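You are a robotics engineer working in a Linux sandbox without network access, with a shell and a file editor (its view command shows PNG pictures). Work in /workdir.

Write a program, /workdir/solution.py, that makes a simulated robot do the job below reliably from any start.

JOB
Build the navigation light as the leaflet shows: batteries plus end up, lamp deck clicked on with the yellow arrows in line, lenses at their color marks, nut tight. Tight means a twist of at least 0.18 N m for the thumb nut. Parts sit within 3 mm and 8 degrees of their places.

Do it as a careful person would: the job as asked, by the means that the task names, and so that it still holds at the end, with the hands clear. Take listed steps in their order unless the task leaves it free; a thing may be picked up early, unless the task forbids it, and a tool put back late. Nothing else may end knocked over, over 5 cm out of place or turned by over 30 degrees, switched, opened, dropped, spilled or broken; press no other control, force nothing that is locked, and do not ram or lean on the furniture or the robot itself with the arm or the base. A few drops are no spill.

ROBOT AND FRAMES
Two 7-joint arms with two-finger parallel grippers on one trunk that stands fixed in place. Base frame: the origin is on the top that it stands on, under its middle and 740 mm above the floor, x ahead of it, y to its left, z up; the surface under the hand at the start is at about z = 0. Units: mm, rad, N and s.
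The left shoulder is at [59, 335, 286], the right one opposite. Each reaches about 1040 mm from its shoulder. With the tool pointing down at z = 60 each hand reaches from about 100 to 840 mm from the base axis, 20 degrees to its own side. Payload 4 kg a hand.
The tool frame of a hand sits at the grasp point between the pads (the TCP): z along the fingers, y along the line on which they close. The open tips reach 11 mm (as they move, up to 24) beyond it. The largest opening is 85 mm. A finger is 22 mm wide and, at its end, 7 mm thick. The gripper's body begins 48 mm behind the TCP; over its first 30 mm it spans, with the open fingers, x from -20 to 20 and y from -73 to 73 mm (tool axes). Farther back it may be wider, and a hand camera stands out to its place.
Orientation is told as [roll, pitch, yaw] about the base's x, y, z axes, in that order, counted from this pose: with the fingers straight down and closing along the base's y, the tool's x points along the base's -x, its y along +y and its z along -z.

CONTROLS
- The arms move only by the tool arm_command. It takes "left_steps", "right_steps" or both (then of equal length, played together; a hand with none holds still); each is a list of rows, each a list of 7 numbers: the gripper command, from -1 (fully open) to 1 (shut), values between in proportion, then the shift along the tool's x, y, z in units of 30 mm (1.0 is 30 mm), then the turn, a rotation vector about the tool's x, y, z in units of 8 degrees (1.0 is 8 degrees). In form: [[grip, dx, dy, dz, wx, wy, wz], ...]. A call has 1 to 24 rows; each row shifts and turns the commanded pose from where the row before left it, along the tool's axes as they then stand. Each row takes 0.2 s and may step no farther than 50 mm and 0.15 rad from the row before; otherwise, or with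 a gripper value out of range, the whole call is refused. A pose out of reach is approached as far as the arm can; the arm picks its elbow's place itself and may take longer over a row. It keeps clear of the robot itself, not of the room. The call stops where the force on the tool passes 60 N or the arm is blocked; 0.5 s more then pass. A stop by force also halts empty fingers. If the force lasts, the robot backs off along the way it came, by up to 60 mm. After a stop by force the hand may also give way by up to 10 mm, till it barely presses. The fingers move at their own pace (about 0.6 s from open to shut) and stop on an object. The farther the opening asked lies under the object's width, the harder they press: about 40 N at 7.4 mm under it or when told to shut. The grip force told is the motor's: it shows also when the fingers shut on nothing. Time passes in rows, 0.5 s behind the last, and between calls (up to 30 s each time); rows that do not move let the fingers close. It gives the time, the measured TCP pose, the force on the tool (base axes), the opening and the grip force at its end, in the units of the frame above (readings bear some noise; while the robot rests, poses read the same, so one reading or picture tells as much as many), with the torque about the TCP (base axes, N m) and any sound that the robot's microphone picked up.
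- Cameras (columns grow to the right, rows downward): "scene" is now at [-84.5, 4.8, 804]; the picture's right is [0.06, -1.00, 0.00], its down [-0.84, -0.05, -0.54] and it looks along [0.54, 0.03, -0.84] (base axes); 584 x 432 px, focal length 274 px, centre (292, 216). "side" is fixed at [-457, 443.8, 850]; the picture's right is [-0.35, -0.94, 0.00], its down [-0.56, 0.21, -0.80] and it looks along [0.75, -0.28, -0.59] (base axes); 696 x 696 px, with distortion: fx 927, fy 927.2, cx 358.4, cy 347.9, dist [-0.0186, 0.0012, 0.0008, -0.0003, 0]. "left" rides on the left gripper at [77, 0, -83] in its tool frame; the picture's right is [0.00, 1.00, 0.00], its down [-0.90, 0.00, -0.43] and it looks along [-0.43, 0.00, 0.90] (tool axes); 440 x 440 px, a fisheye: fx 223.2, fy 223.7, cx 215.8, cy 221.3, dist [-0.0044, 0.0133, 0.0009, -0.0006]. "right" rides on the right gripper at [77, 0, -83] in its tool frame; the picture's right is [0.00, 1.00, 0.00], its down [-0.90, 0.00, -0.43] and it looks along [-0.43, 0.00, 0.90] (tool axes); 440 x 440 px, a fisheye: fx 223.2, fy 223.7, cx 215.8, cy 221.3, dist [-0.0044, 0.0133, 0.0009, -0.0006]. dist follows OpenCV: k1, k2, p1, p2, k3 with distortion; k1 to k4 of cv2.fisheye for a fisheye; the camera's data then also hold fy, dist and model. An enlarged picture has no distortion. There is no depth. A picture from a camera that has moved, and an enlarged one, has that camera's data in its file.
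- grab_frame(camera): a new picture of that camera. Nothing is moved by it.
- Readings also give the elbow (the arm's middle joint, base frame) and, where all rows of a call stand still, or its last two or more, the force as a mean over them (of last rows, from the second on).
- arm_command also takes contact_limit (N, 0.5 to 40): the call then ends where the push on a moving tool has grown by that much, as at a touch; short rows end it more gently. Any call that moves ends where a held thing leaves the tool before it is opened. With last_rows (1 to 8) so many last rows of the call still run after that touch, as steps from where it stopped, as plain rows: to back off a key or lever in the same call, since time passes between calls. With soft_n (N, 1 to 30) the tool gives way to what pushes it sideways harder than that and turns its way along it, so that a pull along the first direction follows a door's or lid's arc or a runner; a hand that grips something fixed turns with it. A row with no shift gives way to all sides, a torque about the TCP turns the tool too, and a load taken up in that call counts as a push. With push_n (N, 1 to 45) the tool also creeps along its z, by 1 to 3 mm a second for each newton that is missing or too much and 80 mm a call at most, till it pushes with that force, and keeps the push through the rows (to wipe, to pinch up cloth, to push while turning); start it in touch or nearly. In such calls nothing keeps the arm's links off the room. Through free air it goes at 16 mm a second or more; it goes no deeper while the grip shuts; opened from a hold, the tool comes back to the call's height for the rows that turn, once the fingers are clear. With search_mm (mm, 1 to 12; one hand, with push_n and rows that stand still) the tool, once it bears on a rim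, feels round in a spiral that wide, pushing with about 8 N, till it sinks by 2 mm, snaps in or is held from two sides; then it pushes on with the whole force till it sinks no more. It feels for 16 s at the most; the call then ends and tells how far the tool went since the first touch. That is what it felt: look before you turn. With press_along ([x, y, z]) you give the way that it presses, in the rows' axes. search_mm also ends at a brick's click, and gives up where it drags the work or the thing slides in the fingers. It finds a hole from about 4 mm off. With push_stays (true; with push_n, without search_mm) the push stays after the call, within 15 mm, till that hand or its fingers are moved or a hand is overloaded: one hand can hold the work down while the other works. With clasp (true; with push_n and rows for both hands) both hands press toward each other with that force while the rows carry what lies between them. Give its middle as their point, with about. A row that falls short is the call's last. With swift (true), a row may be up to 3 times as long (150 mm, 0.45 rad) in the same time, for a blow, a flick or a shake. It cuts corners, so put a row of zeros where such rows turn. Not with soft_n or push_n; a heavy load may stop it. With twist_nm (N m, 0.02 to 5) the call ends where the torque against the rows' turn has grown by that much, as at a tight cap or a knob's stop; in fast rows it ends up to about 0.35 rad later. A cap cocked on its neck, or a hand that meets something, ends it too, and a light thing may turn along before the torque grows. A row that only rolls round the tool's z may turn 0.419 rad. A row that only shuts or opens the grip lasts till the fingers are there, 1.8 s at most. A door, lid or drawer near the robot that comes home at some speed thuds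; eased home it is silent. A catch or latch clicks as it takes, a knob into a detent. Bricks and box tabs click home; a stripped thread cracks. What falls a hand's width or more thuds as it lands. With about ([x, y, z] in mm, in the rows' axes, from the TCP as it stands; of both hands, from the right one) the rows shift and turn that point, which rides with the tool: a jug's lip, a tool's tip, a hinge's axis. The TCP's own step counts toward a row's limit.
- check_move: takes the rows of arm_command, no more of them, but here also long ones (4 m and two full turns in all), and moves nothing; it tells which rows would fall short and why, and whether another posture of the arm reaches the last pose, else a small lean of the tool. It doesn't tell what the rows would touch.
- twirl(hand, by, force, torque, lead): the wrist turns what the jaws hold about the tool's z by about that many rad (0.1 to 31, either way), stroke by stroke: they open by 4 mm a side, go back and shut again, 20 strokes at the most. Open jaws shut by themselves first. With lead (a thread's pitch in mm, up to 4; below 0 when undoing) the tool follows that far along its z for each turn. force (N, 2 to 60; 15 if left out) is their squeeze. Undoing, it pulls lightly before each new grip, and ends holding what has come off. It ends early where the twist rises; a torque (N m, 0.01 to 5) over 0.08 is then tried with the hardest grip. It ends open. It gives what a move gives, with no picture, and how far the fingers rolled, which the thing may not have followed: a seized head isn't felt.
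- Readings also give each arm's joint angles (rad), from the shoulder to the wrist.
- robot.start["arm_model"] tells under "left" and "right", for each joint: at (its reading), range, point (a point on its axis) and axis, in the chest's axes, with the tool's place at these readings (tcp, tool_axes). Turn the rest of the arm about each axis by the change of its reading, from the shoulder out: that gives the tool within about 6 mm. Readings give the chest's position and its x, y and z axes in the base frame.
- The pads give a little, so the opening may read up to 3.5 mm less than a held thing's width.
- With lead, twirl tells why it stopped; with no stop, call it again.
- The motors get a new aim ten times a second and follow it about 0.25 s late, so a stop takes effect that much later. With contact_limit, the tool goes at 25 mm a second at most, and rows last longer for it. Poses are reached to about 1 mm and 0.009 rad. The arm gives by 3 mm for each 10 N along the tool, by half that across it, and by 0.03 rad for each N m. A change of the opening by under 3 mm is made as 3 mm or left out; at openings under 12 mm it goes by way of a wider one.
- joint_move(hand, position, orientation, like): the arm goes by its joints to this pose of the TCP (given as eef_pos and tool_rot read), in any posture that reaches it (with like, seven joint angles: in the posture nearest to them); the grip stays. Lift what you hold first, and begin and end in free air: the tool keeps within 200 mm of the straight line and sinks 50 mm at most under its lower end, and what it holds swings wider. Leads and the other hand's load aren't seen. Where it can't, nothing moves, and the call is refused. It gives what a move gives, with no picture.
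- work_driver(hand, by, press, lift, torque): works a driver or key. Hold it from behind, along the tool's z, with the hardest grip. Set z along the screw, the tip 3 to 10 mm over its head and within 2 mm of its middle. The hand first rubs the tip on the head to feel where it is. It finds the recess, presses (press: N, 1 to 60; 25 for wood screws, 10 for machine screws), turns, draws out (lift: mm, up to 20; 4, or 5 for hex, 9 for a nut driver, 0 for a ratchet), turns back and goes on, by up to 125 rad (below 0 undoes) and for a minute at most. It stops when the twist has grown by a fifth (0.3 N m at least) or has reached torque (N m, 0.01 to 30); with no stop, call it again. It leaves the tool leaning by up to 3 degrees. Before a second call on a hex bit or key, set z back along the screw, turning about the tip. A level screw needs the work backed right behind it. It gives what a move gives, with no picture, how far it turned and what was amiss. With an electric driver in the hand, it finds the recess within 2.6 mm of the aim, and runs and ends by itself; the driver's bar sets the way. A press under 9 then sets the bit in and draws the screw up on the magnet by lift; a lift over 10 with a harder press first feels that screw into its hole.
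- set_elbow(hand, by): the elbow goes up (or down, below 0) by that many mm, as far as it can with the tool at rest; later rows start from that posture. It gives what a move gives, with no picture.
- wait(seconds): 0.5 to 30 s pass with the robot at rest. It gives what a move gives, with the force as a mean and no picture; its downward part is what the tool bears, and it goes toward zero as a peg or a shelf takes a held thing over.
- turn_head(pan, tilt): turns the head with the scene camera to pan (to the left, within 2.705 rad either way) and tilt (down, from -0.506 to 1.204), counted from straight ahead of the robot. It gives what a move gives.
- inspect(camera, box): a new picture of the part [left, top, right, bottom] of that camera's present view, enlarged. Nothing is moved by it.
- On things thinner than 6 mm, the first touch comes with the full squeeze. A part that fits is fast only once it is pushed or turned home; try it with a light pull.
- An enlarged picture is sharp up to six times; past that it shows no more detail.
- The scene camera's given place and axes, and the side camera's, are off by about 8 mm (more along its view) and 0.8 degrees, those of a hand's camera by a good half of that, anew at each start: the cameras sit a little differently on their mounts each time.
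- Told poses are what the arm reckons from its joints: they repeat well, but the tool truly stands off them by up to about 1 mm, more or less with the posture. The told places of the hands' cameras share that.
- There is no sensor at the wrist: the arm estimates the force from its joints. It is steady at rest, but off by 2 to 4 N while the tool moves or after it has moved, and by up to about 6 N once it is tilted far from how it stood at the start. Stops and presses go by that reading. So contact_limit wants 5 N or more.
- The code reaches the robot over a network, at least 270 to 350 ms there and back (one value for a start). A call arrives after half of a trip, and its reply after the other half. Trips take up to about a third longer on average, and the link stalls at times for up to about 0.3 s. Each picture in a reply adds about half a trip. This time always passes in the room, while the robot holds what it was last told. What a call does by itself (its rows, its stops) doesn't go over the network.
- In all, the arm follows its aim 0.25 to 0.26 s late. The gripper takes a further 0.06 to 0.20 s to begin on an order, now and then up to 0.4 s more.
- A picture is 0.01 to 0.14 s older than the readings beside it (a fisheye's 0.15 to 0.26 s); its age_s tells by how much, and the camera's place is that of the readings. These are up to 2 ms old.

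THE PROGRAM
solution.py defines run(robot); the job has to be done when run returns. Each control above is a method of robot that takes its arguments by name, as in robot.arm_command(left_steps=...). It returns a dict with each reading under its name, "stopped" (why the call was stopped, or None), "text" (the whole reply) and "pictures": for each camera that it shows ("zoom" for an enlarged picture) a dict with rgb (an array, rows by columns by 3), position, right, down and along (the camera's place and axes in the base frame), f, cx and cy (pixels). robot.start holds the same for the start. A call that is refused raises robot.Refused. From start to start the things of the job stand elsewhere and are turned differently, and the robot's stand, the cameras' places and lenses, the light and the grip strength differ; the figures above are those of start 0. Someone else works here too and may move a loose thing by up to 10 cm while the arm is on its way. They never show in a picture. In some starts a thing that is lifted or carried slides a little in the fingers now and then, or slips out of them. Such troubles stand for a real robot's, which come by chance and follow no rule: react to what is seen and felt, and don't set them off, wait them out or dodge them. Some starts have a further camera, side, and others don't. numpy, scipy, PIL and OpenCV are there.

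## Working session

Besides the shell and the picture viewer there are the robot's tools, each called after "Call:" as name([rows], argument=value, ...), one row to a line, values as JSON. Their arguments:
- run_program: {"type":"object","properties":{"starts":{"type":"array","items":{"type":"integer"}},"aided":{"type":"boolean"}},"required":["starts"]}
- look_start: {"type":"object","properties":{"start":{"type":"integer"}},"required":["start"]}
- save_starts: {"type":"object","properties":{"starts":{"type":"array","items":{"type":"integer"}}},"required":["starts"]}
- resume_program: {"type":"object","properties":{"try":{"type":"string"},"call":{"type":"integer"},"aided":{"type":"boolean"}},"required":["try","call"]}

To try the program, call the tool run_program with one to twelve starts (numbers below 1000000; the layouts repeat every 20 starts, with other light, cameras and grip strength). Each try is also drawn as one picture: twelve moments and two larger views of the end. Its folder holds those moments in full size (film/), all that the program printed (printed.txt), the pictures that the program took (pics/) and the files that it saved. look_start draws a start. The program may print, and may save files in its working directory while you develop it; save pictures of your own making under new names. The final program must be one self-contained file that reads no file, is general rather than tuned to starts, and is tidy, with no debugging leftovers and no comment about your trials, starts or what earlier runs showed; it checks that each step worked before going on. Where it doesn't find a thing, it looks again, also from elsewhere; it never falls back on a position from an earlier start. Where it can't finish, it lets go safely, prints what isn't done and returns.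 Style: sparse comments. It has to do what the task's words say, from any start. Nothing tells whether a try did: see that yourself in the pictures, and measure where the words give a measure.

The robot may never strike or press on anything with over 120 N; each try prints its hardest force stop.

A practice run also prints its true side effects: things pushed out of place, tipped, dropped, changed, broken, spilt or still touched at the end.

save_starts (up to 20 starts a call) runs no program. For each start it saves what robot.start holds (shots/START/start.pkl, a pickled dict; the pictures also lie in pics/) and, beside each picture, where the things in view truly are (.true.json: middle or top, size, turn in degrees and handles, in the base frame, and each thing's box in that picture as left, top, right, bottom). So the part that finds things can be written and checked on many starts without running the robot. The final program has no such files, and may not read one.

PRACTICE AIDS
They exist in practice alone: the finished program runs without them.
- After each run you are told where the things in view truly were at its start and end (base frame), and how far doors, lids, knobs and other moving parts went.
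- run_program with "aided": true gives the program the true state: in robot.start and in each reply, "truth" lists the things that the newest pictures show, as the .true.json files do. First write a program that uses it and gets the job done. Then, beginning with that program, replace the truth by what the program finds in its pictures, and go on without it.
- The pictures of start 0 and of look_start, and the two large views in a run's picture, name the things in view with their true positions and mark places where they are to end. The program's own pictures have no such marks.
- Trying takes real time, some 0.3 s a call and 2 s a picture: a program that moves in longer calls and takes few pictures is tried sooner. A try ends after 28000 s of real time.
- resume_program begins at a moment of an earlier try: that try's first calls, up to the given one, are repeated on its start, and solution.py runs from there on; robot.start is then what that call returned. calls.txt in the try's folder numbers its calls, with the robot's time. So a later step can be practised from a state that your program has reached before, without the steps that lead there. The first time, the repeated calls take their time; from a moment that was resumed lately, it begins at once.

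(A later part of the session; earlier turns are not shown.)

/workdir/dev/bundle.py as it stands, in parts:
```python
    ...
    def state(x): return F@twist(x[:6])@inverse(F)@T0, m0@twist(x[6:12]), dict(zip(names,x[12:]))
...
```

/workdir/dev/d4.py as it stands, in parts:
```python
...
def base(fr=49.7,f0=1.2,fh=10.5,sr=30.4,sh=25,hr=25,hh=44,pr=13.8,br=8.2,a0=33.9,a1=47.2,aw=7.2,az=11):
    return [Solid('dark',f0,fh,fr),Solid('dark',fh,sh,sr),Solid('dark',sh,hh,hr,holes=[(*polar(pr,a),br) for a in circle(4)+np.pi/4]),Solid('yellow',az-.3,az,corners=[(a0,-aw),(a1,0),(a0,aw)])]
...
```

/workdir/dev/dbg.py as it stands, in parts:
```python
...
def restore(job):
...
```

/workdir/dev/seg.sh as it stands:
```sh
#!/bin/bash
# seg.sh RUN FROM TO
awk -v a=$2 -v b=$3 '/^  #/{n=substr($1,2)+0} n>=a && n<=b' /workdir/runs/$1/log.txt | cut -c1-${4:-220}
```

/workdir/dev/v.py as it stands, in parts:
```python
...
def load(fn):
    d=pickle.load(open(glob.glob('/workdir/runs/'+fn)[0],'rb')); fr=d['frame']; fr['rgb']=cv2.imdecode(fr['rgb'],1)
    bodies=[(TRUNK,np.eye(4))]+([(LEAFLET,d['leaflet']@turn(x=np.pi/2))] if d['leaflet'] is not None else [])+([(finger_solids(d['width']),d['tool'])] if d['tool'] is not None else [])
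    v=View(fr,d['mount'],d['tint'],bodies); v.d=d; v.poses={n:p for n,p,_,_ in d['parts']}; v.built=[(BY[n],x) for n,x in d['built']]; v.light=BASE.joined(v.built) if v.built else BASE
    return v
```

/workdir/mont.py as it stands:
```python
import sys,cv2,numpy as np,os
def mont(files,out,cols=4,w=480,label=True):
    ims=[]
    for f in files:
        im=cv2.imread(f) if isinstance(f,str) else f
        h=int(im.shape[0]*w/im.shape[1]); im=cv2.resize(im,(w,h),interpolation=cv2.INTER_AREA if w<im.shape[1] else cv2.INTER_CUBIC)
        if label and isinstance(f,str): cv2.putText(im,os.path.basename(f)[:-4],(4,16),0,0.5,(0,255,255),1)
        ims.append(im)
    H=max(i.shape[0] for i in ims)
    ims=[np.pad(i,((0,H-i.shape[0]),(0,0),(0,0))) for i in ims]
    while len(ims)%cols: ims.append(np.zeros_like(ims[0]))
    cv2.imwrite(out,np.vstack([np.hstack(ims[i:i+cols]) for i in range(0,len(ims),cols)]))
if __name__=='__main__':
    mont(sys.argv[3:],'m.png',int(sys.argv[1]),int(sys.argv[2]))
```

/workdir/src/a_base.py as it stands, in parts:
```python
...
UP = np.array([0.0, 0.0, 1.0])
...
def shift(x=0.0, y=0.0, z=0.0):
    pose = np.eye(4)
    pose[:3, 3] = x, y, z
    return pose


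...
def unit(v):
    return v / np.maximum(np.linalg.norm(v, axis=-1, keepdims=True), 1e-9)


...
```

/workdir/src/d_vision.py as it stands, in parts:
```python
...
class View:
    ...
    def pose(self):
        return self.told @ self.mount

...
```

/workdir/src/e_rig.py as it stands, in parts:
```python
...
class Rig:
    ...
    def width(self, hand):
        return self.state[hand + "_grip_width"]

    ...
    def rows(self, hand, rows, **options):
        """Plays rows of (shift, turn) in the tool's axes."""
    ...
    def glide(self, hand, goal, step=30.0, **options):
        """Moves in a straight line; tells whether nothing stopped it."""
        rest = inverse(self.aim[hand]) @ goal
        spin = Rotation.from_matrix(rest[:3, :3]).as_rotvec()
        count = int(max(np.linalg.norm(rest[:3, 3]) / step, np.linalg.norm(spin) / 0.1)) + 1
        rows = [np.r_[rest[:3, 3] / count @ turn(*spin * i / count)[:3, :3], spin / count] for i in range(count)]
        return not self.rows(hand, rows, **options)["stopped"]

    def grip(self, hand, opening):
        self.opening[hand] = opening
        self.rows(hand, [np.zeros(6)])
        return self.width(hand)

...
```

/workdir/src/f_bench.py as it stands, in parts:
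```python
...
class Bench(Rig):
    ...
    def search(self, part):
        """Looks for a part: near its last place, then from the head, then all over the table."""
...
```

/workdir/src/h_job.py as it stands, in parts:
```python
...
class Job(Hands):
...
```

```bash
cd /workdir; dev/seg.sh 033_start58 305 373 200 | grep -v "joint\|seen"
```

```text
  #306 [568.7] arm_c r  p[372.3, 12.9, 79.4] r[0.002, -0.003, -2.473] F[-0.7, -0.1, 0.8] Tz0.14 w23.0/0.0  
  #307 [570.9] arm_c r {'contact_limit': 9} p[372.8, 13.3, 47.2] r[0.002, -0.003, -2.475] F[1.1, 1.2, 0.3] Tz0.09 w23.0/0.0  
  #308 [572.4] arm_c r  p[372.8, 13.3, 47.3] r[0.002, -0.002, -2.475] F[1.2, 1.1, 0.3] Tz0.1 w5.8/38.9  
  #309 [574.8] arm_c r  p[373.2, 13.0, 206.0] r[0.0, -0.002, -2.475] F[-0.3, 0.6, -1.3] Tz-0.16 w5.8/38.8  
   measure base 0.90 (260.2 -52.8 -0.0|y13.2 t0.0) was (260.0 -52.8 -0.0|y13.7 t0.0) TRUE d[ 1.   0.2 46.2] y-76.0 t0
   grip green lens q0.82 [0.5 1.0 -0.0|-0.0 0.1 -0.1] TRUE d[-0.2 -0.3  0.6] y-43.0 t0
   grip green lens q0.82 [0.3 1.0 0.3|-0.0 0.5 -0.4] 
  #313 [581.0] arm_c r  p[277.4, -68.9, 204.8] r[0.005, -0.007, -2.318] F[-1.5, -0.1, -0.4] Tz0.08 w5.8/39.1  
  #314 [584.6] arm_c r {'contact_limit': 9} p[277.3, -69.6, 138.1] r[0.004, -0.004, -2.318] F[0.7, 0.1, -1.4] Tz-0.08 w5.8/38.7  
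  #315 [585.6] arm_c r  p[277.2, -69.8, 138.1] r[0.004, -0.005, -2.318] F[0.8, 0.1, -1.4] Tz-0.08 w5.8/39.0  
  #316 [587.0] arm_c r {'contact_limit': 9} p[277.1, -69.5, 131.9] r[0.005, -0.005, -2.318] F[-0.1, -0.4, -1.3] Tz-0.02 w5.8/38.7  
  #317 [588.5] arm_c r {'contact_limit': 7} p[277.6, -69.4, 121.4] r[0.004, -0.004, -2.318] F[-0.6, 1.1, 0.8] Tz-0.14 w5.8/38.9  
   green lens height -0.6 off [ 0.18 -0.24]
  #318 [590.1] arm_c r {'push_n': 10} p[277.7, -69.4, 121.3] r[0.004, -0.004, -2.318] F[-1.8, -0.8, 10.1] Tz-0.14 w5.8/38.9  
   green lens height -0.7 off [ 0.28 -0.24]
  #319 [592.3] arm_c r  p[277.5, -69.3, 121.6] r[0.004, -0.004, -2.318] F[-0.2, 1.2, -0.9] Tz0.01 w13.0/0.2  
  #320 [594.1] arm_c r  p[277.9, -69.2, 183.2] r[0.004, -0.004, -2.318] F[-1.0, 0.3, 0.0] Tz-0.18 w13.0/0.1  
   measure base 0.79 (259.8 -53.1 -0.0|y13.0 t0.0) was (260.2 -52.8 -0.0|y13.2 t0.0) TRUE d[ 1.2  0.2 46.2] y-76.0 t0
   confirm green lens q0.61 (-0.8 0.2 0.5|y-4.1 t0.4) TRUE d[ 0.  -0.4  0.8] y-43.0 t0
STATE 322 9
pick red lens right True cost 0.48 tool (293.6 73.8 48.0|y-115.1 t0.0) goal (259.8 -53.1 74.6|y69.3 t0.0)
  #324 [599.5] arm_c r  p[293.8, 73.9, 133.2] r[0.003, 0.002, -2.012] F[0.6, -0.5, 0.1] Tz-0.11 w24.1/0.1  
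   measure red lens 0.92 (272.3 82.9 0.0|y-25.4 t0.0) was (271.1 84.4 0.0|y-25.1 t0.0) TRUE d[-0.5  1.2 -0.1] y-25.0 t0
  #326 [601.5] arm_c r  p[294.8, 72.4, 81.1] r[0.003, 0.002, -2.012] F[0.4, 1.0, 0.6] Tz0.2 w24.1/0.0  
  #327 [603.8] arm_c r {'contact_limit': 9} p[295.0, 72.8, 48.1] r[0.003, 0.002, -2.012] F[0.4, 0.2, 1.7] Tz0.17 w24.1/0.1  
  #328 [605.2] arm_c r  p[295.0, 72.8, 48.3] r[0.003, 0.002, -2.012] F[0.4, 0.1, 1.7] Tz0.17 w5.8/39.2  
  #329 [607.6] arm_c r  p[294.3, 72.3, 205.7] r[0.003, 0.002, -2.012] F[0.0, 1.7, -0.7] Tz-0.02 w5.8/39.1  
   measure base 0.80 (259.7 -53.0 -0.0|y13.5 t0.0) was (259.8 -53.1 -0.0|y13.0 t0.0) TRUE d[ 0.8 -0.1 46.2] y-76.0 t0
   grip red lens q0.67 [-2.0 -0.3 -0.1|-0.0 -0.1 -0.3] TRUE d[ 1.2  0.3 -5.4] y69.0 t0
   grip red lens q0.87 [-1.3 0.0 -3.0|-0.0 1.0 -1.2] 
  #333 [618.0] arm_c r  p[266.4, -29.3, 206.0] r[0.002, -0.011, -0.368] F[0.8, 1.4, -1.9] Tz0.08 w5.8/39.0  
  #334 [621.6] arm_c r {'contact_limit': 9} p[266.2, -29.0, 137.5] r[0.002, -0.017, -0.368] F[-0.4, 0.6, -0.8] Tz0.09 w5.8/38.6  
  #335 [622.7] arm_c r  p[266.2, -29.0, 137.4] r[0.004, -0.017, -0.368] F[-0.4, 0.5, -1.0] Tz0.08 w5.8/38.5  
  #336 [624.1] arm_c r {'contact_limit': 9} p[266.3, -28.8, 131.2] r[0.004, -0.017, -0.368] F[-0.8, 0.0, -1.2] Tz0.06 w5.8/39.0  
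  #337 [625.7] arm_c r {'contact_limit': 7} p[266.3, -28.7, 119.4] r[0.004, -0.017, -0.37] F[0.8, 0.7, -0.8] Tz0.12 w5.8/39.4  
   red lens height -0.5 off [0.17 0.25]
  #338 [627.4] arm_c r {'push_n': 10} p[266.5, -28.7, 118.9] r[-0.002, -0.021, -0.368] F[-0.8, -1.4, 9.1] Tz0.06 w5.8/38.7  
   red lens height -0.8 off [ 0.49 -0.08]
  #339 [629.5] arm_c r  p[267.4, -26.7, 120.0] r[0.0, -0.021, -0.368] F[1.4, 3.8, 0.2] Tz0.05 w12.2/0.2  
  #340 [631.3] arm_c r  p[265.0, -28.4, 179.5] r[0.005, -0.018, -0.368] F[0.0, 2.4, -1.1] Tz-0.17 w13.0/0.1  
   measure base 0.60 (259.1 -52.8 -0.0|y-33.6 t0.0) was (259.7 -53.0 -0.0|y13.5 t0.0) TRUE d[ 0.7 -0.  46.2] y-76.0 t0
   confirm red lens q0.13 (-0.5 -0.6 0.0|y0.1 t0.3) TRUE d[ 4.7 22.7  0.6] y-43.0 t0
   measure base 0.42 (259.4 -53.0 -0.0|y13.9 t0.0) was (259.1 -52.8 -0.0|y-33.6 t0.0) TRUE d[ 0.1  0.2 46.2] y-76.0 t0
search base [259.13 -52.84  68.25]
   confirm red lens q0.00 (-0.0 0.0 0.0|y-0.0 t0.0) TRUE d[29.1  7.8 -8.5] y-26.0 t90
   measure base 0.39 (259.5 -53.0 -0.0|y14.1 t0.0) was (257.5 -53.3 0.0|y13.1 t0.0) TRUE d[-1.5 -0.3 46.3] y-76.0 t0
search base [257.53 -53.33  68.25]
   confirm red lens q0.09 (-0.2 0.0 -0.1|y0.1 t0.1) TRUE d[28.9  7.5 -8.6] y-26.0 t90
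SETBACK the red lens is not in its seat
search red lens [257.53 -53.32  68.25]
```

```bash
cd /workdir; dev/seg.sh 033_start48 268 296 200 | grep -v "seen"; ls runs/033_start48/o2[789]* runs/033_start58/o3[1-7]*
```

```text
  #269 [470.6] joint r  p[144.8, -8.3, 133.3] r[0.003, 0.002, 2.838] F[0.5, 0.0, -0.1] Tz0.16 w12.8/0.1  
  #270 [471.9] arm_c r  p[144.8, -8.9, 132.9] r[0.003, 0.002, 2.838] F[-0.3, -0.8, 0.1] Tz0.17 w24.0/0.0  
   measure green lens 1.01 (153.1 12.2 0.0|y-107.0 t0.0) was (152.1 14.9 0.0|y-107.4 t0.0) TRUE d[-1.3  2.4 -0.1] y-107.0 t0
  #272 [473.8] arm_c r  p[145.5, -11.9, 79.5] r[-0.003, -0.002, 2.846] F[1.0, 1.7, -0.3] Tz-0.05 w24.0/0.0  
  #273 [476.0] arm_c r {'contact_limit': 9} p[145.7, -11.4, 47.0] r[-0.003, -0.002, 2.846] F[0.2, -1.2, -1.0] Tz0.16 w24.0/0.1  
  #274 [477.4] arm_c r  p[145.7, -11.4, 47.0] r[-0.003, -0.002, 2.846] F[0.5, -0.8, -0.6] Tz0.15 w5.6/35.0  
  #275 [479.1] arm_c r  p[145.7, -12.1, 119.9] r[-0.003, -0.002, 2.846] F[0.3, -0.1, -0.7] Tz-0.06 w5.6/34.9  
  #276 [481.5] joint r  p[289.3, -124.0, 205.4] r[-0.002, -0.005, 1.938] F[1.0, 1.1, -0.4] Tz-0.02 w5.6/34.4  
   measure base 0.92 (338.4 -184.2 -0.0|y-103.3 t0.0) was (338.7 -183.7 -0.0|y-102.9 t0.0) TRUE d[-0.3  0.3 46.2] y167.0 t0
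   grip green lens q0.89 [-0.5 0.0 -0.0|-0.0 0.1 -0.3] TRUE d[-0.5 -0.9 -1.7] y-159.0 t0
   grip green lens q0.89 [-0.2 0.3 -0.5|0.1 0.1 -1.0] 
  #279 [484.9] arm_c r  p[315.5, -193.6, 205.6] r[-0.007, 0.002, 1.922] F[-0.3, 0.6, -1.8] Tz0.06 w5.6/35.0  
  #280 [488.5] arm_c r {'contact_limit': 9} p[315.1, -192.8, 138.1] r[-0.007, 0.003, 1.923] F[0.7, 0.1, -0.1] Tz-0.06 w5.6/35.1  
  #281 [489.5] arm_c r  p[315.2, -192.8, 138.5] r[-0.007, 0.003, 1.923] F[0.7, 0.1, -0.1] Tz-0.06 w5.6/34.4  
  #282 [490.7] arm_c r {'contact_limit': 9} p[315.6, -192.6, 132.3] r[-0.007, 0.003, 1.923] F[0.1, -1.7, 0.4] Tz0.04 w5.6/34.6  
  #283 [491.8] arm_c r  p[314.9, -193.4, 138.5] r[-0.007, 0.003, 1.923] F[0.5, 0.4, 0.4] Tz-0.05 w5.6/34.6  
  #284 [493.0] arm_c r {'contact_limit': 9} p[315.1, -193.4, 132.5] r[-0.007, 0.003, 1.923] F[-1.3, 0.2, -0.7] Tz-0.02 w5.6/34.7  
  #285 [494.6] arm_c r {'contact_limit': 7} p[315.0, -192.8, 120.3] r[-0.007, 0.003, 1.923] F[0.6, 0.4, 0.6] Tz0.05 w5.6/34.6  
   green lens height -1.1 off [-0.02  0.21]
  #286 [496.2] arm_c r {'push_n': 10} p[315.2, -193.1, 119.5] r[-0.007, 0.002, 1.923] F[-2.5, -1.1, 10.7] Tz0.01 w5.6/34.8  
   green lens height -1.9 off [ 0.17 -0.05]
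  #287 [498.3] arm_c r  p[314.0, -193.1, 119.9] r[-0.009, 0.002, 1.923] F[-2.9, -0.2, 2.7] Tz-0.04 w12.4/0.1  
  #288 [500.2] arm_c r  p[315.3, -193.6, 181.2] r[-0.003, 0.0, 1.915] F[-0.1, -0.1, 0.7] Tz-0.01 w12.8/0.1  
   measure base 0.80 (339.3 -184.5 -0.0|y-102.9 t0.0) was (338.4 -184.2 -0.0|y-103.3 t0.0) TRUE d[-0.6 -0.2 46.2] y167.0 t0
   confirm green lens q0.29 (-1.5 -2.6 2.6|y0.4 t0.8) TRUE d[-24.4 -24.    3.1] y78.0 t0
  #291 [506.4] joint r  p[318.9, -184.4, 225.7] r[-0.003, 0.002, 3.114] F[-0.1, 0.1, 0.6] Tz-0.08 w12.8/0.1  
   measure base 0.87 (338.8 -184.4 -0.0|y-102.4 t0.0) was (339.3 -184.5 -0.0|y-102.9 t0.0) TRUE d[ 0.3 -0.5 46.2] y167.0 t0
   confirm green lens q0.12 (-1.4 -0.9 -0.8|y-2.3 t0.6) TRUE d[-24.5 -24.9  -0.1] y78.0 t0
  #294 [513.0] joint r  p[330.9, -202.7, 225.6] r[0.003, 0.002, -1.972] F[-0.9, 0.2, -0.2] Tz0.22 w12.8/0.0  
   measure base 0.91 (339.0 -184.4 -0.0|y-102.8 t0.0) was (338.8 -184.4 -0.0|y-102.4 t0.0) TRUE d[-0.2 -0.4 46.2] y167.0 t0
   confirm green lens q0.08 (-1.5 0.4 -1.0|y-1.2 t0.7) TRUE d[-23.5 -26.4  -0.2] y78.0 t0
SETBACK the green lens is not in its seat
search green lens [ 338.99 -184.37   68.24]
runs/033_start48/o271_right_measure.jpg
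runs/033_start48/o277_right_measure.jpg
runs/033_start48/o278_right_grip.jpg
runs/033_start48/o289_right_measure.jpg
runs/033_start48/o290_right_confirm.jpg
runs/033_start48/o292_right_measure.jpg
runs/033_start48/o293_right_confirm.jpg
runs/033_start48/o295_right_measure.jpg
runs/033_start48/o296_right_confirm.jpg
runs/033_start48/o298_right_stock.jpg
runs/033_start58/o311_right_measure.jpg
runs/033_start58/o312_right_grip.jpg
runs/033_start58/o321_right_measure.jpg
runs/033_start58/o322_right_confirm.jpg
runs/033_start58/o325_right_measure.jpg
runs/033_start58/o331_right_measure.jpg
runs/033_start58/o332_right_grip.jpg
runs/033_start58/o341_right_measure.jpg
runs/033_start58/o342_right_confirm.jpg
runs/033_start58/o344_right_measure.jpg
runs/033_start58/o345_right_stock.jpg
runs/033_start58/o347_right_stock.jpg
runs/033_start58/o356_scene_stock.jpg
runs/033_start58/o367_right_confirm.jpg
runs/033_start58/o369_right_measure.jpg
runs/033_start58/o370_right_stock.jpg
runs/033_start58/o372_right_stock.jpg
```

```bash
cd /workdir; python mont.py 4 470 runs/033_start48/o278_right_grip.jpg runs/033_start48/o289_right_measure.jpg runs/033_start48/o292_right_measure.jpg runs/033_start48/o298_right_stock.jpg runs/033_start58/o332_right_grip.jpg runs/033_start58/o341_right_measure.jpg runs/033_start58/o344_right_measure.jpg runs/033_start58/o369_right_measure.jpg
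```

```text
(no output)
```

View /workdir/m.png

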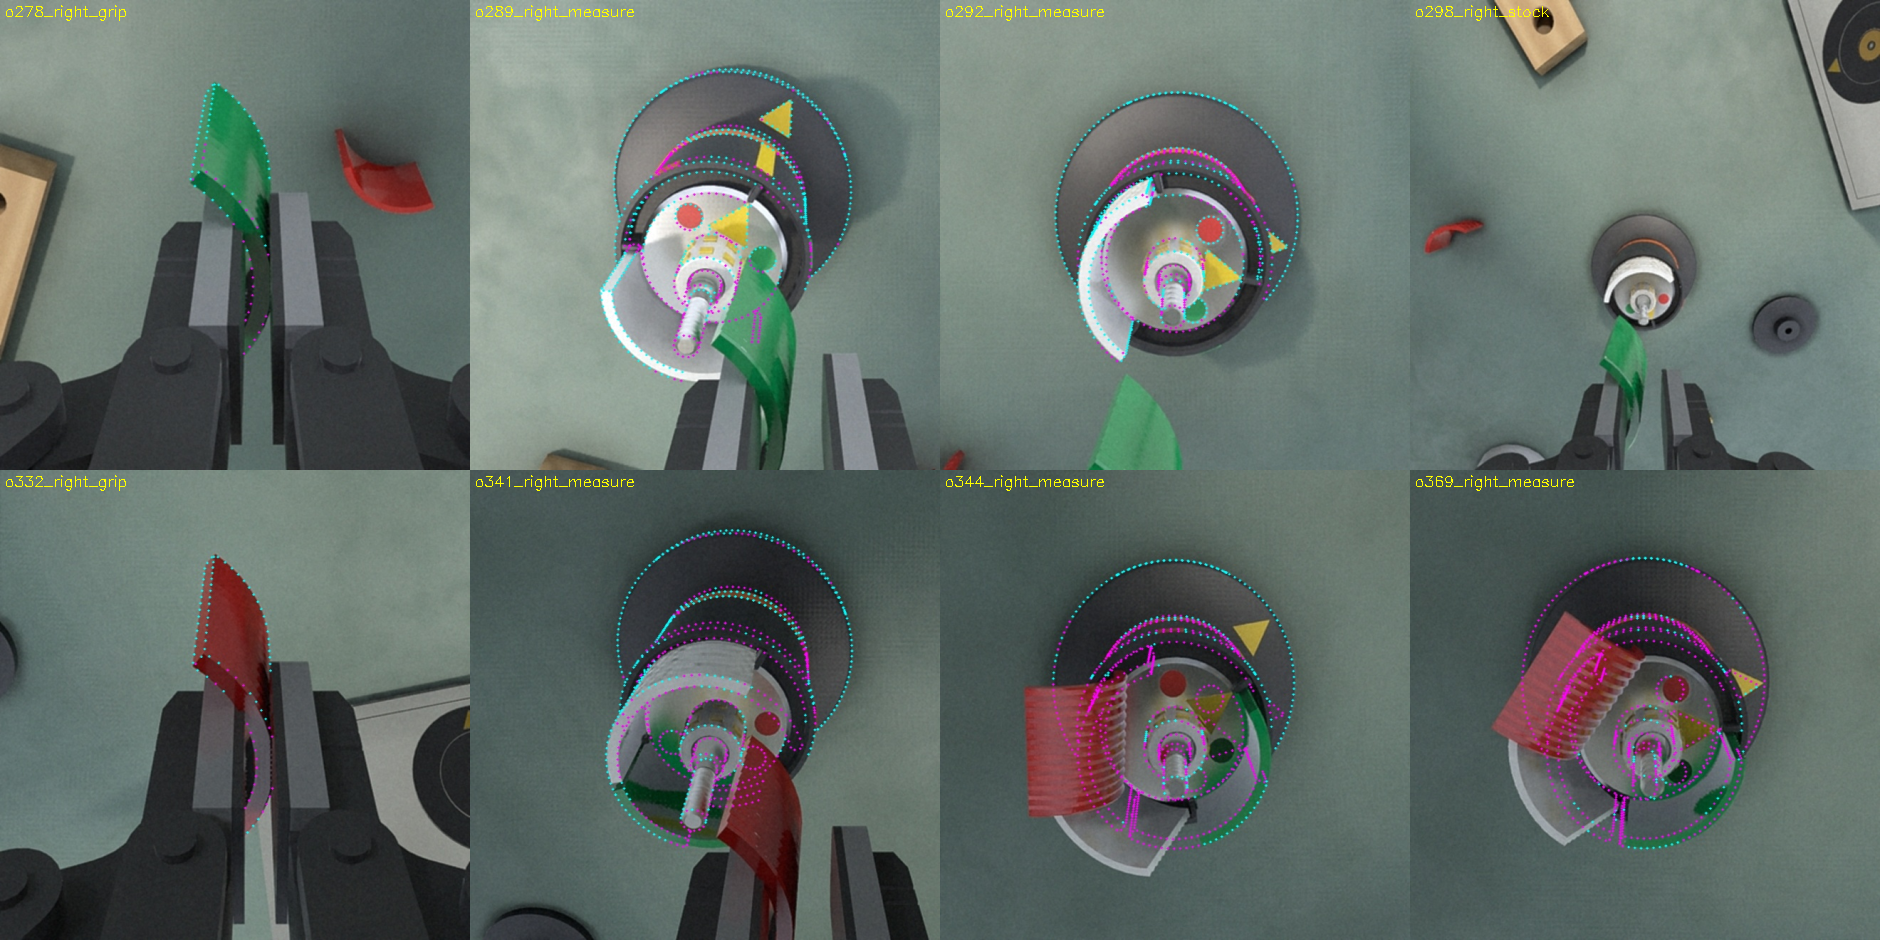

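```bash
cd /workdir; cat > dev/rel.py <<'X'
import sys,re,glob,numpy as np
def P(l,k): return np.array(eval(re.search(' '+k+r'(\[[^\]]*\])',l)[1]))
for d in sorted(sum((glob.glob(f'/workdir/runs/{a}*') for a in sys.argv[1:]),[])):
    L=open(d+'/log.txt').read().split('\n')
    for i,l in enumerate(L):
        if re.match(r'   \w+ lens height',l) and i+2<len(L) and L[i+1].startswith('  #') and 'push_n' not in L[i+1] and L[i+2].startswith('  #'):
            a,b,c=L[i-1],L[i+1],L[i+2]
            g=[x for x in L[max(i-22,0):i] if x.startswith('   grip') and 'TRUE' in x]
            conf=[x for x in L[i:i+8] if x.startswith('   confirm')]
            print(d[-7:],l.split()[0][:3],b.split()[0],'h',l.split()[3],'jump %.1f'%np.linalg.norm((P(b,'p')-P(a,'p'))[:2]),'F',P(b,'F'),'dF %.1f'%np.linalg.norm((P(b,'F')-P(c,'F'))[:2]),a.split(' w')[1].split()[0],b.split(' w')[1].split()[0],c.split(' w')[1].split()[0],re.search(r'TRUE d(\[[^\]]*\])',g[-1])[1] if g else '',re.search(r'q[\d.]+',conf[0])[0] if conf else '')
X
python dev/rel.py 026 032 033
```

```text
start21 whi #345 h -0.6 jump 0.1 F [-1.4  1.4  2.2] dF 0.3 5.6/45.3 12.9/0.0 12.9/0.1 [ 1.7 -0.   0.4] q0.74
start21 gre #368 h -0.2 jump 0.2 F [ 0.2 -1.1  3.6] dF 1.3 5.6/44.7 12.9/0.1 12.9/0.2 [0.2 0.1 0.1] q0.66
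start21 red #393 h -0.4 jump 0.0 F [-0.6 -2.1  2. ] dF 0.5 5.6/45.2 12.9/0.1 12.9/0.0 [-0.2  0.4 -0.2] q0.71
start22 whi #249 h -0.2 jump 0.1 F [0.  0.1 0.7] dF 1.5 5.6/49.2 12.8/0.1 12.8/0.1 [-2.3  0.3 -0. ] q0.77
start22 gre #273 h -0.4 jump 0.1 F [ 0.2  2.1 -1.1] dF 1.9 5.6/48.5 12.8/0.0 12.8/0.1 [-0.6 -0.3  0.1] 
start22 red #321 h -0.3 jump 0.2 F [-1.4  0.2  1. ] dF 0.4 5.6/49.4 12.8/0.1 12.8/0.2 [-1.2  0.6 -0.5] q0.55
start20 whi #282 h -0.5 jump 0.2 F [ 1.9 -0.7  0.2] dF 1.5 5.8/39.0 13.0/0.1 13.0/0.0 [ 0.7  0.7 -1.7] q0.73
start20 gre #304 h -0.7 jump 0.0 F [ 0.1 -0.6  1.6] dF 0.7 5.8/39.3 13.0/0.0 13.0/0.0 [ 1.1  1.6 -0.1] q0.59
start20 red #349 h -0.3 jump 0.1 F [ 1.5 -0.1  2. ] dF 3.0 5.8/39.1 13.0/0.0 13.0/0.0 [ 0.7 -0.2 -0.1] q0.68
start23 whi #268 h -0.6 jump 0.0 F [1.5 0.3 0.3] dF 2.2 5.6/47.0 12.8/0.1 12.8/0.0 [-0.7 -1.1 -0.2] q0.72
start23 gre #297 h -0.6 jump 0.3 F [ 1.8 -0.7  1.3] dF 3.7 5.6/46.3 12.8/0.1 12.8/0.1 [-0.2 -0.3 -0.3] q0.73
start23 red #323 h -0.3 jump 0.3 F [ 0.1 -0.3  0.4] dF 2.6 5.6/47.0 12.8/0.1 12.8/0.1 [ 0.1 -0.9 -0. ] q0.60
start25 whi #303 h -0.1 jump 0.2 F [ 0.6 -1.4  0.3] dF 1.0 5.5/44.9 12.7/0.1 12.7/0.1 [ 0.4 -1.9 -0.6] q0.76
start25 gre #328 h -0.9 jump 0.3 F [ 0.1 -0.4  0.2] dF 1.3 5.5/45.0 12.7/0.1 12.7/0.1 [ 0.2  1.1 -0.4] q0.67
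start25 red #351 h -0.3 jump 0.1 F [-0.8 -0.4  1.2] dF 1.9 5.5/45.2 12.7/0.0 12.7/0.1 [ 0.7 -0.3  0.1] q0.63
start30 whi #262 h -0.4 jump 0.2 F [-0.1  1.3  0.1] dF 1.5 5.8/41.8 13.0/0.0 13.0/0.0 [ 0.1  0.6 -0.3] q0.81
start30 gre #288 h -0.7 jump 0.1 F [-1.8  0.8  1.3] dF 2.8 5.8/41.9 13.0/0.0 13.0/0.0 [ 0.8 -0.7 -0.3] q0.68
start30 red #310 h -0.4 jump 0.0 F [-0.6  1.   0.4] dF 1.0 5.8/41.6 13.0/0.1 13.0/0.0 [-0.1 -0.6  0.1] q0.65
start32 whi #284 h -0.0 jump 0.1 F [-0.1  0.1 -1.8] dF 0.4 5.5/44.4 12.8/0.0 12.8/0.1 [-0.  -0.5  0.2] q0.81
start32 gre #308 h -0.1 jump 0.3 F [2.3 0.3 1.8] dF 1.6 5.5/44.5 12.8/0.1 12.8/0.0 [-0.2 -1.1  0.1] q0.63
start32 red #330 h -0.4 jump 0.1 F [0.2 1.2 1. ] dF 1.2 5.5/45.5 12.8/0.0 12.8/0.0 [-0.5 -0.1 -0.2] q0.62
start34 whi #271 h -0.6 jump 0.2 F [-1.2 -0.1 -0.9] dF 1.3 5.7/43.9 12.8/0.0 12.8/0.1 [-0.1 -0.3 -0.6] q0.76
start34 gre #292 h -0.2 jump 0.1 F [ 0.4 -3.1  0.8] dF 2.3 5.7/43.9 12.8/0.0 12.8/0.1 [-0.1  1.3  0. ] q0.49
start34 red #325 h -0.6 jump 0.1 F [ 0.6 -2.6  1.7] dF 1.3 5.7/44.1 12.8/0.1 12.8/0.1 [-0.7  0.1  0. ] q0.70
start44 whi #252 h -0.3 jump 0.2 F [-2.4 -1.2  0.6] dF 3.8 5.5/46.1 12.7/0.0 12.7/0.1 [ 0.4  0.5 -0.2] q0.74
start44 gre #279 h -0.2 jump 0.1 F [ 0.8 -0.1 -2.8] dF 2.0 5.5/46.4 12.7/0.0 12.7/0.1 [ 0.1 -0.3 -0.2] q0.62
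start44 red #302 h -0.4 jump 0.0 F [1.3 0.  0.2] dF 1.5 5.5/46.3 12.7/0.1 12.7/0.0 [-0. -1.  0.] q0.58
start47 whi #272 h -0.4 jump 0.1 F [-1.1 -0.7  1.7] dF 0.8 5.4/40.8 11.9/0.2 11.9/0.2 [ 0.6 -0.1  0.3] q0.70
start47 gre #292 h -0.9 jump 0.2 F [-1.  -0.7  1.2] dF 0.5 5.4/41.2 11.9/0.1 11.9/0.0 [ 0.6 -0.  -0.4] q0.67
start47 red #312 h -0.5 jump 0.1 F [-2.2 -1.1  2.1] dF 1.1 5.4/40.3 11.9/0.0 11.9/0.0 [ 0.1 -0.2  0. ] q0.66
start48 whi #265 h -0.4 jump 0.3 F [ 0.4 -0.1  1.6] dF 1.7 5.6/35.7 12.8/0.1 12.8/0.0 [ 0.3 -0.2 -0.1] q0.81
start48 gre #287 h -1.9 jump 1.2 F [-2.9 -0.2  2.7] dF 2.8 5.6/34.8 12.4/0.1 12.8/0.1 [-0.5 -0.9 -1.7] q0.29
start48 gre #440 h -0.3 jump 0.1 F [-2.3 -0.8  0.8] dF 1.6 5.6/35.2 12.8/0.1 12.8/0.0 [-0.7 -0.2  0.4] q0.59
start48 red #460 h -0.4 jump 0.2 F [-0.4  1.7  2.7] dF 3.0 5.6/35.1 12.8/0.0 12.8/0.1 [-0.1  0.1  0.3] q0.72
start49 whi #287 h 0.2 jump 0.2 F [1.4 0.3 1.1] dF 1.2 5.5/42.0 12.9/0.0 12.9/0.1 [0.1 0.7 0.3] q0.76
start49 gre #316 h -0.4 jump 0.3 F [-1.   0.7  2.7] dF 0.8 5.5/41.6 12.9/0.0 12.9/0.1 [-0.  -0.1  0. ] q0.70
start49 red #340 h -0.8 jump 0.2 F [1.2 0.5 0.8] dF 0.4 5.5/42.2 12.9/0.0 12.9/0.0 [ 0.5 -0.7 -0. ] q0.63
start51 whi #267 h -0.4 jump 0.0 F [ 0.  -0.6 -0.1] dF 0.5 5.6/41.2 12.9/0.1 12.9/0.2 [ 0.8 -1.  -0.2] q0.73
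start51 gre #289 h -0.2 jump 0.4 F [ 1.6 -0.4  0.6] dF 2.5 5.6/41.0 12.9/0.0 12.9/0.0 [ 0.2 -0.4  0.6] q0.62
start51 red #309 h -2.6 jump 0.8 F [1.  1.5 1. ] dF 2.9 5.6/40.8 12.9/0.1 12.9/0.0 [ 0.6  0.5 -2.6] q0.61
start53 whi #255 h -0.7 jump 0.4 F [0.7 0.  0.5] dF 0.9 5.5/42.6 12.7/0.0 12.7/0.0 [0.1 0.  0.1] q0.77
start53 gre #278 h -0.3 jump 0.2 F [0.8 0.9 0.2] dF 1.4 5.5/43.0 12.7/0.1 12.7/0.1 [-0.2 -1.5 -0.4] q0.61
start53 red #302 h -0.7 jump 0.3 F [1.2 0.1 0.6] dF 0.6 5.5/42.8 12.7/0.1 12.7/0.0 [-0.1 -1.4  0. ] q0.64
start56 whi #270 h -0.3 jump 0.1 F [-1.9 -0.7  0.1] dF 1.9 5.6/48.9 12.7/0.1 12.7/0.1 [-1.3 -0.   0.2] q0.81
start56 gre #293 h -0.5 jump 0.1 F [-0.5  0.  -1.2] dF 1.4 5.6/48.6 12.7/0.0 12.7/0.0 [-0.2 -0.6 -0.2] q0.63
start56 red #316 h -0.2 jump 0.1 F [-0.1 -0.3 -0.3] dF 0.9 5.6/48.9 12.7/0.0 12.7/0.0 [ 0.8  0.6 -0.1] q0.72
start58 whi #272 h -0.5 jump 0.0 F [ 0.6 -0.3  0.8] dF 2.0 5.8/39.5 13.0/0.1 13.0/0.0 [ 0.6  0.8 -0.4] q0.72
start58 gre #319 h -0.7 jump 0.2 F [-0.2  1.2 -0.9] dF 1.2 5.8/38.9 13.0/0.2 13.0/0.1 [-0.2 -0.3  0.6] q0.61
start58 red #339 h -0.8 jump 2.2 F [1.4 3.8 0.2] dF 2.0 5.8/38.7 12.2/0.2 13.0/0.1 [ 1.2  0.3 -5.4] q0.13
start59 whi #253 h 0.1 jump 0.2 F [ 0.7 -0.9  2.3] dF 0.2 5.6/38.0 12.7/0.0 12.7/0.0 [ 0.6  1.8 -0.1] q0.66
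start59 gre #273 h -0.7 jump 0.6 F [-0.9 -1.7  1.8] dF 1.6 5.6/38.2 12.7/0.0 12.7/0.0 [-0.1  0.2  0. ] q0.56
start59 red #297 h 0.1 jump 0.2 F [0.  0.4 2.6] dF 1.0 5.6/38.1 12.7/0.1 12.7/0.2 [-0.8  0.7 -0.2] q0.61
```

```bash
cd /workdir; cat > dev/raw.py <<'X'
from v import *
ims=[]
for f in sys.argv[2:]:
    v=load(f); im=v.rgb[...,::-1].copy(); im=np.clip(255*(im/255.)**0.7,0,255).astype('u1'); cv2.putText(im,f[-26:],(3,12),0,.4,(0,255,255)); ims.append(cv2.resize(im,(620,620),interpolation=cv2.INTER_CUBIC))
n=int(sys.argv[1]); ims+=[ims[0]*0]*(-len(ims)%n)
cv2.imwrite('/workdir/m.png',np.vstack([np.hstack(ims[i:i+n]) for i in range(0,len(ims),n)]))
X
cd dev; python raw.py 3 033_start58/v312_right.pkl 033_start58/v332_right.pkl 033_start58/v342_right.pkl 033_start48/v278_right.pkl 033_start48/v290_right.pkl 033_start48/v293_right.pkl; cat x_seal.py | head -30; cat try.sh; cat ../mk.py
```

```text
def tr(job,name):
    return [(t['centre'],t['yaw'],t['tilt']) for t in job.state.get('truth') or [] if name in t['name']]
def seal_pose(self, hand):
    self.sight(hand)
    base, others = self.base.pose, [self.base.body]
    view = self.picture(hand, apply(base, (0, 0, 35)), 48)
    guesses = [shift(z=z) for z in (24.2, 28, 32, 36, 44)]
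    guesses += [turn(z=yaw) @ shift(x, 0, z) @ turn(y=hang * DEG) for yaw in circle(16)
                for x, z, hang in ((0, 28, 8), (0, 36, 8), (0.4, 37.5, 15), (1.3, 36, 20), (2, 37, 25), (4.5, 42.5, 11), (4, 40, 19))]
    guesses.sort(key=lambda guess: -view.likeness(*view.cover(SEAL, base @ guess, others))[0])
    fits = [fit(SEAL.solids, base @ guess, [view], np.array([2, 2, 3, 0.1, 0.1, 0.01]), 2.7, others) for guess in guesses[:5]]
    pose, quality = max(fits, key=lambda found: found[1])
    ring = Part(SEAL); ring.pose = pose; show(view, [ring], "seal", others); p=inverse(base)@pose
    note(f"   seal q{quality:.2f} {P4(p)} low@{heading(p[:2,2])/DEG:.0f} {TRUE(self, ring)} base {P4(base)}")
    return p if quality > 0.3 else None
Job.seal_pose=seal_pose
def press_seal(self,hand,pose):
    low=heading(pose[:2,2]); frame=self.base.pose@turn(z=low)
    ring=turn(z=-low)@pose
    cells=apply(turn(z=-low),np.c_[HOLES,np.zeros(4)])
    free=max(-x+np.sqrt(max(49-max(abs(y)-11.5,0)**2,0)) for x,y,_ in cells if abs(y)<18.5)+1
    inner=max(free,-ring[0,3]+25.6*np.cos(tilt(pose))-8*np.sin(tilt(pose))-1)
    note('   inner',inner,free)
    opening=inner+27
    tools=[frame@shift((27-inner)/2)@turn(z=s*np.pi/2)@DOWN@shift(z=-tip_reach(opening)) for s in (-1,1)]
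    plans = self.plans(hand, [[shift(z=z) @ tool for z in (110, 44)] for tool in tools], 0.0, opening, [self.base])
    tool = tools[plans[0].index]
    self.start(plans[0]); self.grip(hand, opening)
    self.hover(hand, shift(z=72) @ tool, 0.45)
#!/bin/bash
# try.sh state stop extra 'PARAMS'
cd /workdir; (cat $3; echo; echo "$4") > /tmp/x.py; ./mk.py resume $1 stop $2 extra /tmp/x.py
#!/usr/bin/env python3
# mk.py [stop N] [resume state.pkl] [extra file] | final
import sys,glob,base64,py_compile,re
a=sys.argv[1:]; src=''.join(open(f).read() for f in sorted(glob.glob('/workdir/src/[a-h]_*.py')))
if a==['final']:
    src=''.join(l for l in src.splitlines(True) if not l.rstrip().endswith('# dbg'))
else:
    o=dict(zip(a[::2],a[1::2]))
    src+=open('/workdir/dev/dbg.py').read()+f"\nSTOP={o.get('stop')}\nRESUME={base64.b64encode(open(o['resume'],'rb').read()) if 'resume' in o else None!r}\n"
    if 'extra' in o: src+=open(o['extra']).read()
open('/workdir/solution.py','w').write(src); py_compile.compile('/workdir/solution.py',doraise=True)
```

View /workdir/m.png

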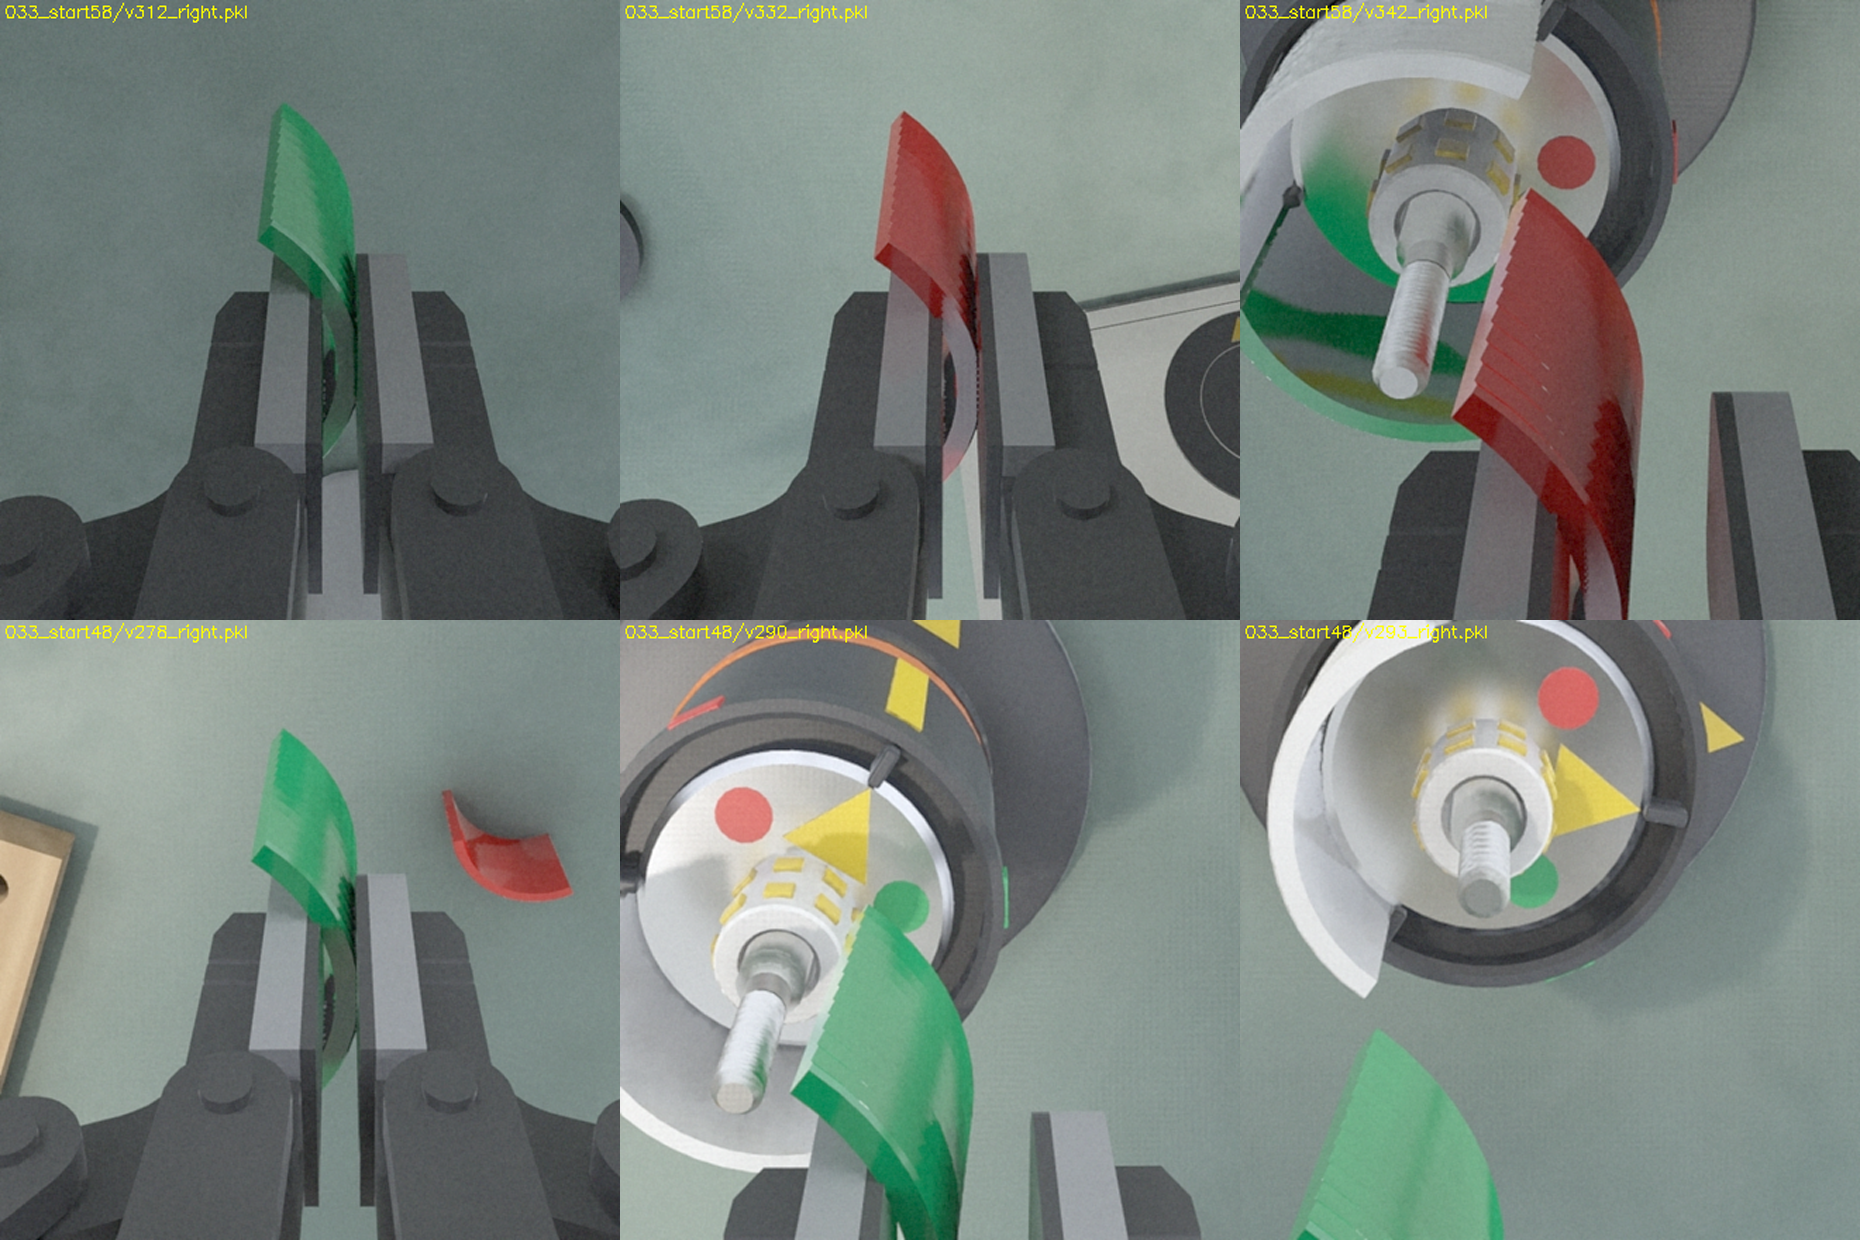

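```bash
cd /workdir; cat > dev/x_stick.py <<'X'
def tr(job,name):
    return [(t['centre'],t['yaw'],t['tilt']) for t in job.state.get('truth') or [] if name in t['name']]
def run(robot):
    warnings.simplefilter("ignore")
    job=Job(robot); restore(job); h='right'; job.aim[h]=job.pose(h)
    axis=job.base.pose[:3,3]; inward=unit(np.r_[(axis-job.pose(h)[:3,3])[:2],0]); side=np.cross(UP,inward)
    home=job.pose(h)
    def say(t):
        d=job.pose(h)[:3,3]-home[:3,3]; F=np.array(job.state[h+'_ft_force'])
        print(t,'in %.1f side %.1f z %.1f'%(d@inward,d@side,d[2]),'F %.1f %.1f %.1f'%(F@inward,F@side,F[2]),'w',job.width(h),[t for t in tr(job,'lens') if np.hypot(*(t[0][:2]-axis[:2]))<50],tr(job,'base'))
    job.opening[h]=0; job.rows(h,[np.zeros(6)]); say('start')
    experiment(job,h,home,inward,side,say)
    job.glide(h,shift(z=15)@home,step=5); say('lifted')
    job.grip(h,0); say('shut')
X
cat > /tmp/p.py <<'X'
def experiment(job,h,home,inward,side,say):
    job.grip(h,12.6); say('open')
    for d in (1,2,3):
        job.glide(h,shift(*inward*d)@home,step=1); say(f'in{d}')
    job.glide(h,home); say('back')
X
ls runs/033_start48/state_26* runs/033_start58/state_32*; dev/try.sh runs/033_start48/state_268.pkl 0 dev/x_stick.py "$(cat /tmp/p.py)"
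```

```text
runs/033_start48/state_268.pkl
runs/033_start58/state_322.pkl
```

Call:
resume_program(try="033_start48", call=286, aided=true)

```text
start 48: the program ran to its end; ended at 507 s after 8 calls; force stops 0; side effects: nl starboard is still touched; picture: runs/034_start48/film.png
truly, at the start (base frame, mm): light base middle [340.0, -183.0, 22.0], turned 167.0 degrees; battery middle [458.0, -71.0, 25.0], turned -93.0 degrees; battery middle [311.0, 160.0, 25.0], turned 106.0 degrees; battery middle [374.0, -80.0, 25.0], turned 18.0 degrees; battery middle [249.0, -11.0, 25.0], turned -105.0 degrees; seal ring middle [186.0, 234.0, 4.0], turned -7.0 degrees; lamp ring middle [430.0, -237.0, 10.0], turned -179.0 degrees; lens segment middle [212.0, -67.0, 18.0], turned 85.0 degrees; lens segment middle [147.0, -8.0, 18.0], turned -107.0 degrees; lens segment middle [292.0, 69.0, 18.0], turned 14.0 degrees; lid middle [433.0, -309.0, 8.0], turned -89.0 degrees; lamp deck middle [184.0, -186.0, 32.0], turned 164.0 degrees; thumb nut middle [307.0, -368.0, 8.0], turned 140.0 degrees; cell block middle [370.0, 68.0, 9.0], turned -90.0 degrees; navigation light leaflet middle [624.0, -24.0, 133.0], turned -91.0 degrees
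truly, at the end (base frame, mm): light base middle [340.0, -184.0, 22.0], turned 167.0 degrees; battery middle [347.0, -195.0, 43.0], turned -70.0 degrees; battery middle [329.0, -191.0, 43.0], turned 78.0 degrees; battery middle [332.0, -172.0, 43.0], turned 60.0 degrees; battery middle [351.0, -176.0, 43.0], turned 168.0 degrees; seal ring middle [340.0, -184.0, 28.0], turned 29.0 degrees; lamp ring middle [339.0, -184.0, 90.0], turned -161.0 degrees; lens segment middle [212.0, -67.0, 18.0], turned 85.0 degrees; lens segment middle [319.0, -192.0, 93.0], turned -162.0 degrees; lens segment middle [344.0, -165.0, 92.0], turned 78.0 degrees; lid middle [433.0, -309.0, 8.0], turned -89.0 degrees; lamp deck middle [340.0, -184.0, 84.0], turned 167.0 degrees; thumb nut middle [307.0, -368.0, 8.0], turned 140.0 degrees; cell block middle [370.0, 68.0, 9.0], turned -90.0 degrees; navigation light leaflet middle [624.0, -24.0, 133.0], turned -91.0 degrees
start in 0.0 side 0.1 z 0.0 F -2.7 0.0 10.7 w 5.6 [([319.0, -192.0, 92.0], -160.0, 0), ([344.0, -165.0, 92.0], 77.0, 0)] [([339.0, -184.0, 22.0], 167.0, 0)]
open in -1.0 side 0.3 z 0.3 F -2.1 0.1 2.3 w 12.4 [([321.0, -191.0, 93.0], -160.0, 3), ([344.0, -165.0, 92.0], 78.0, 0)] [([339.0, -184.0, 22.0], 167.0, 0)]
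in1 in -0.4 side 0.4 z 0.2 F -5.1 0.1 12.5 w 12.0 [([320.0, -192.0, 93.0], -159.0, 2), ([344.0, -165.0, 92.0], 78.0, 0)] [([339.0, -184.0, 22.0], 167.0, 0)]
in2 in 0.6 side 0.2 z 0.8 F -6.9 0.4 12.2 w 12.0 [([321.0, -191.0, 92.0], -160.0, 0), ([344.0, -165.0, 92.0], 78.0, 0)] [([340.0, -184.0, 22.0], 167.0, 0)]
in3 in 1.3 side 0.1 z 0.8 F -6.7 0.8 12.0 w 12.0 [([321.0, -191.0, 93.0], -160.0, 0), ([345.0, -165.0, 92.0], 78.0, 0)] [([340.0, -184.0, 22.0], 167.0, 0)]
back in 0.5 side 0.4 z 0.7 F -4.2 1.5 11.1 w 12.4 [([320.0, -191.0, 92.0], -160.0, 0), ([344.0, -165.0, 92.0], 78.0, 0)] [([340.0, -184.0, 22.0], 167.0, 0)]
lifted in 0.2 side -0.6 z 11.8 F -0.4 -0.2 0.3 w 12.8 [([320.0, -191.0, 92.0], -160.0, 0), ([344.0, -165.0, 92.0], 78.0, 0)] [([340.0, -184.0, 22.0], 167.0, 0)]
shut in -0.0 side -0.6 z 11.5 F -0.1 0.8 0.9 w 5.6 [([319.0, -192.0, 93.0], -162.0, 2), ([344.0, -165.0, 92.0], 78.0, 0)] [([340.0, -184.0, 22.0], 167.0, 0)]
```

```bash
cd /workdir; sed -i 's/shift(z=15)@home,step=5/shift(z=21)@home,step=5/' dev/x_stick.py; cat > /tmp/p.py <<'X'
def experiment(job,h,home,inward,side,say):
    job.grip(h,12.6); say('open')
    home=shift(z=3.5)@home
    job.glide(h,home,step=1); say(f'up')
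    for d in (1,2,3):
        job.glide(h,shift(*inward*d)@home,step=1); say(f'in{d}')
    job.glide(h,home); say('back')
X
dev/try.sh runs/033_start48/state_268.pkl 0 dev/x_stick.py "$(cat /tmp/p.py)"
```

```text
(no output)
```

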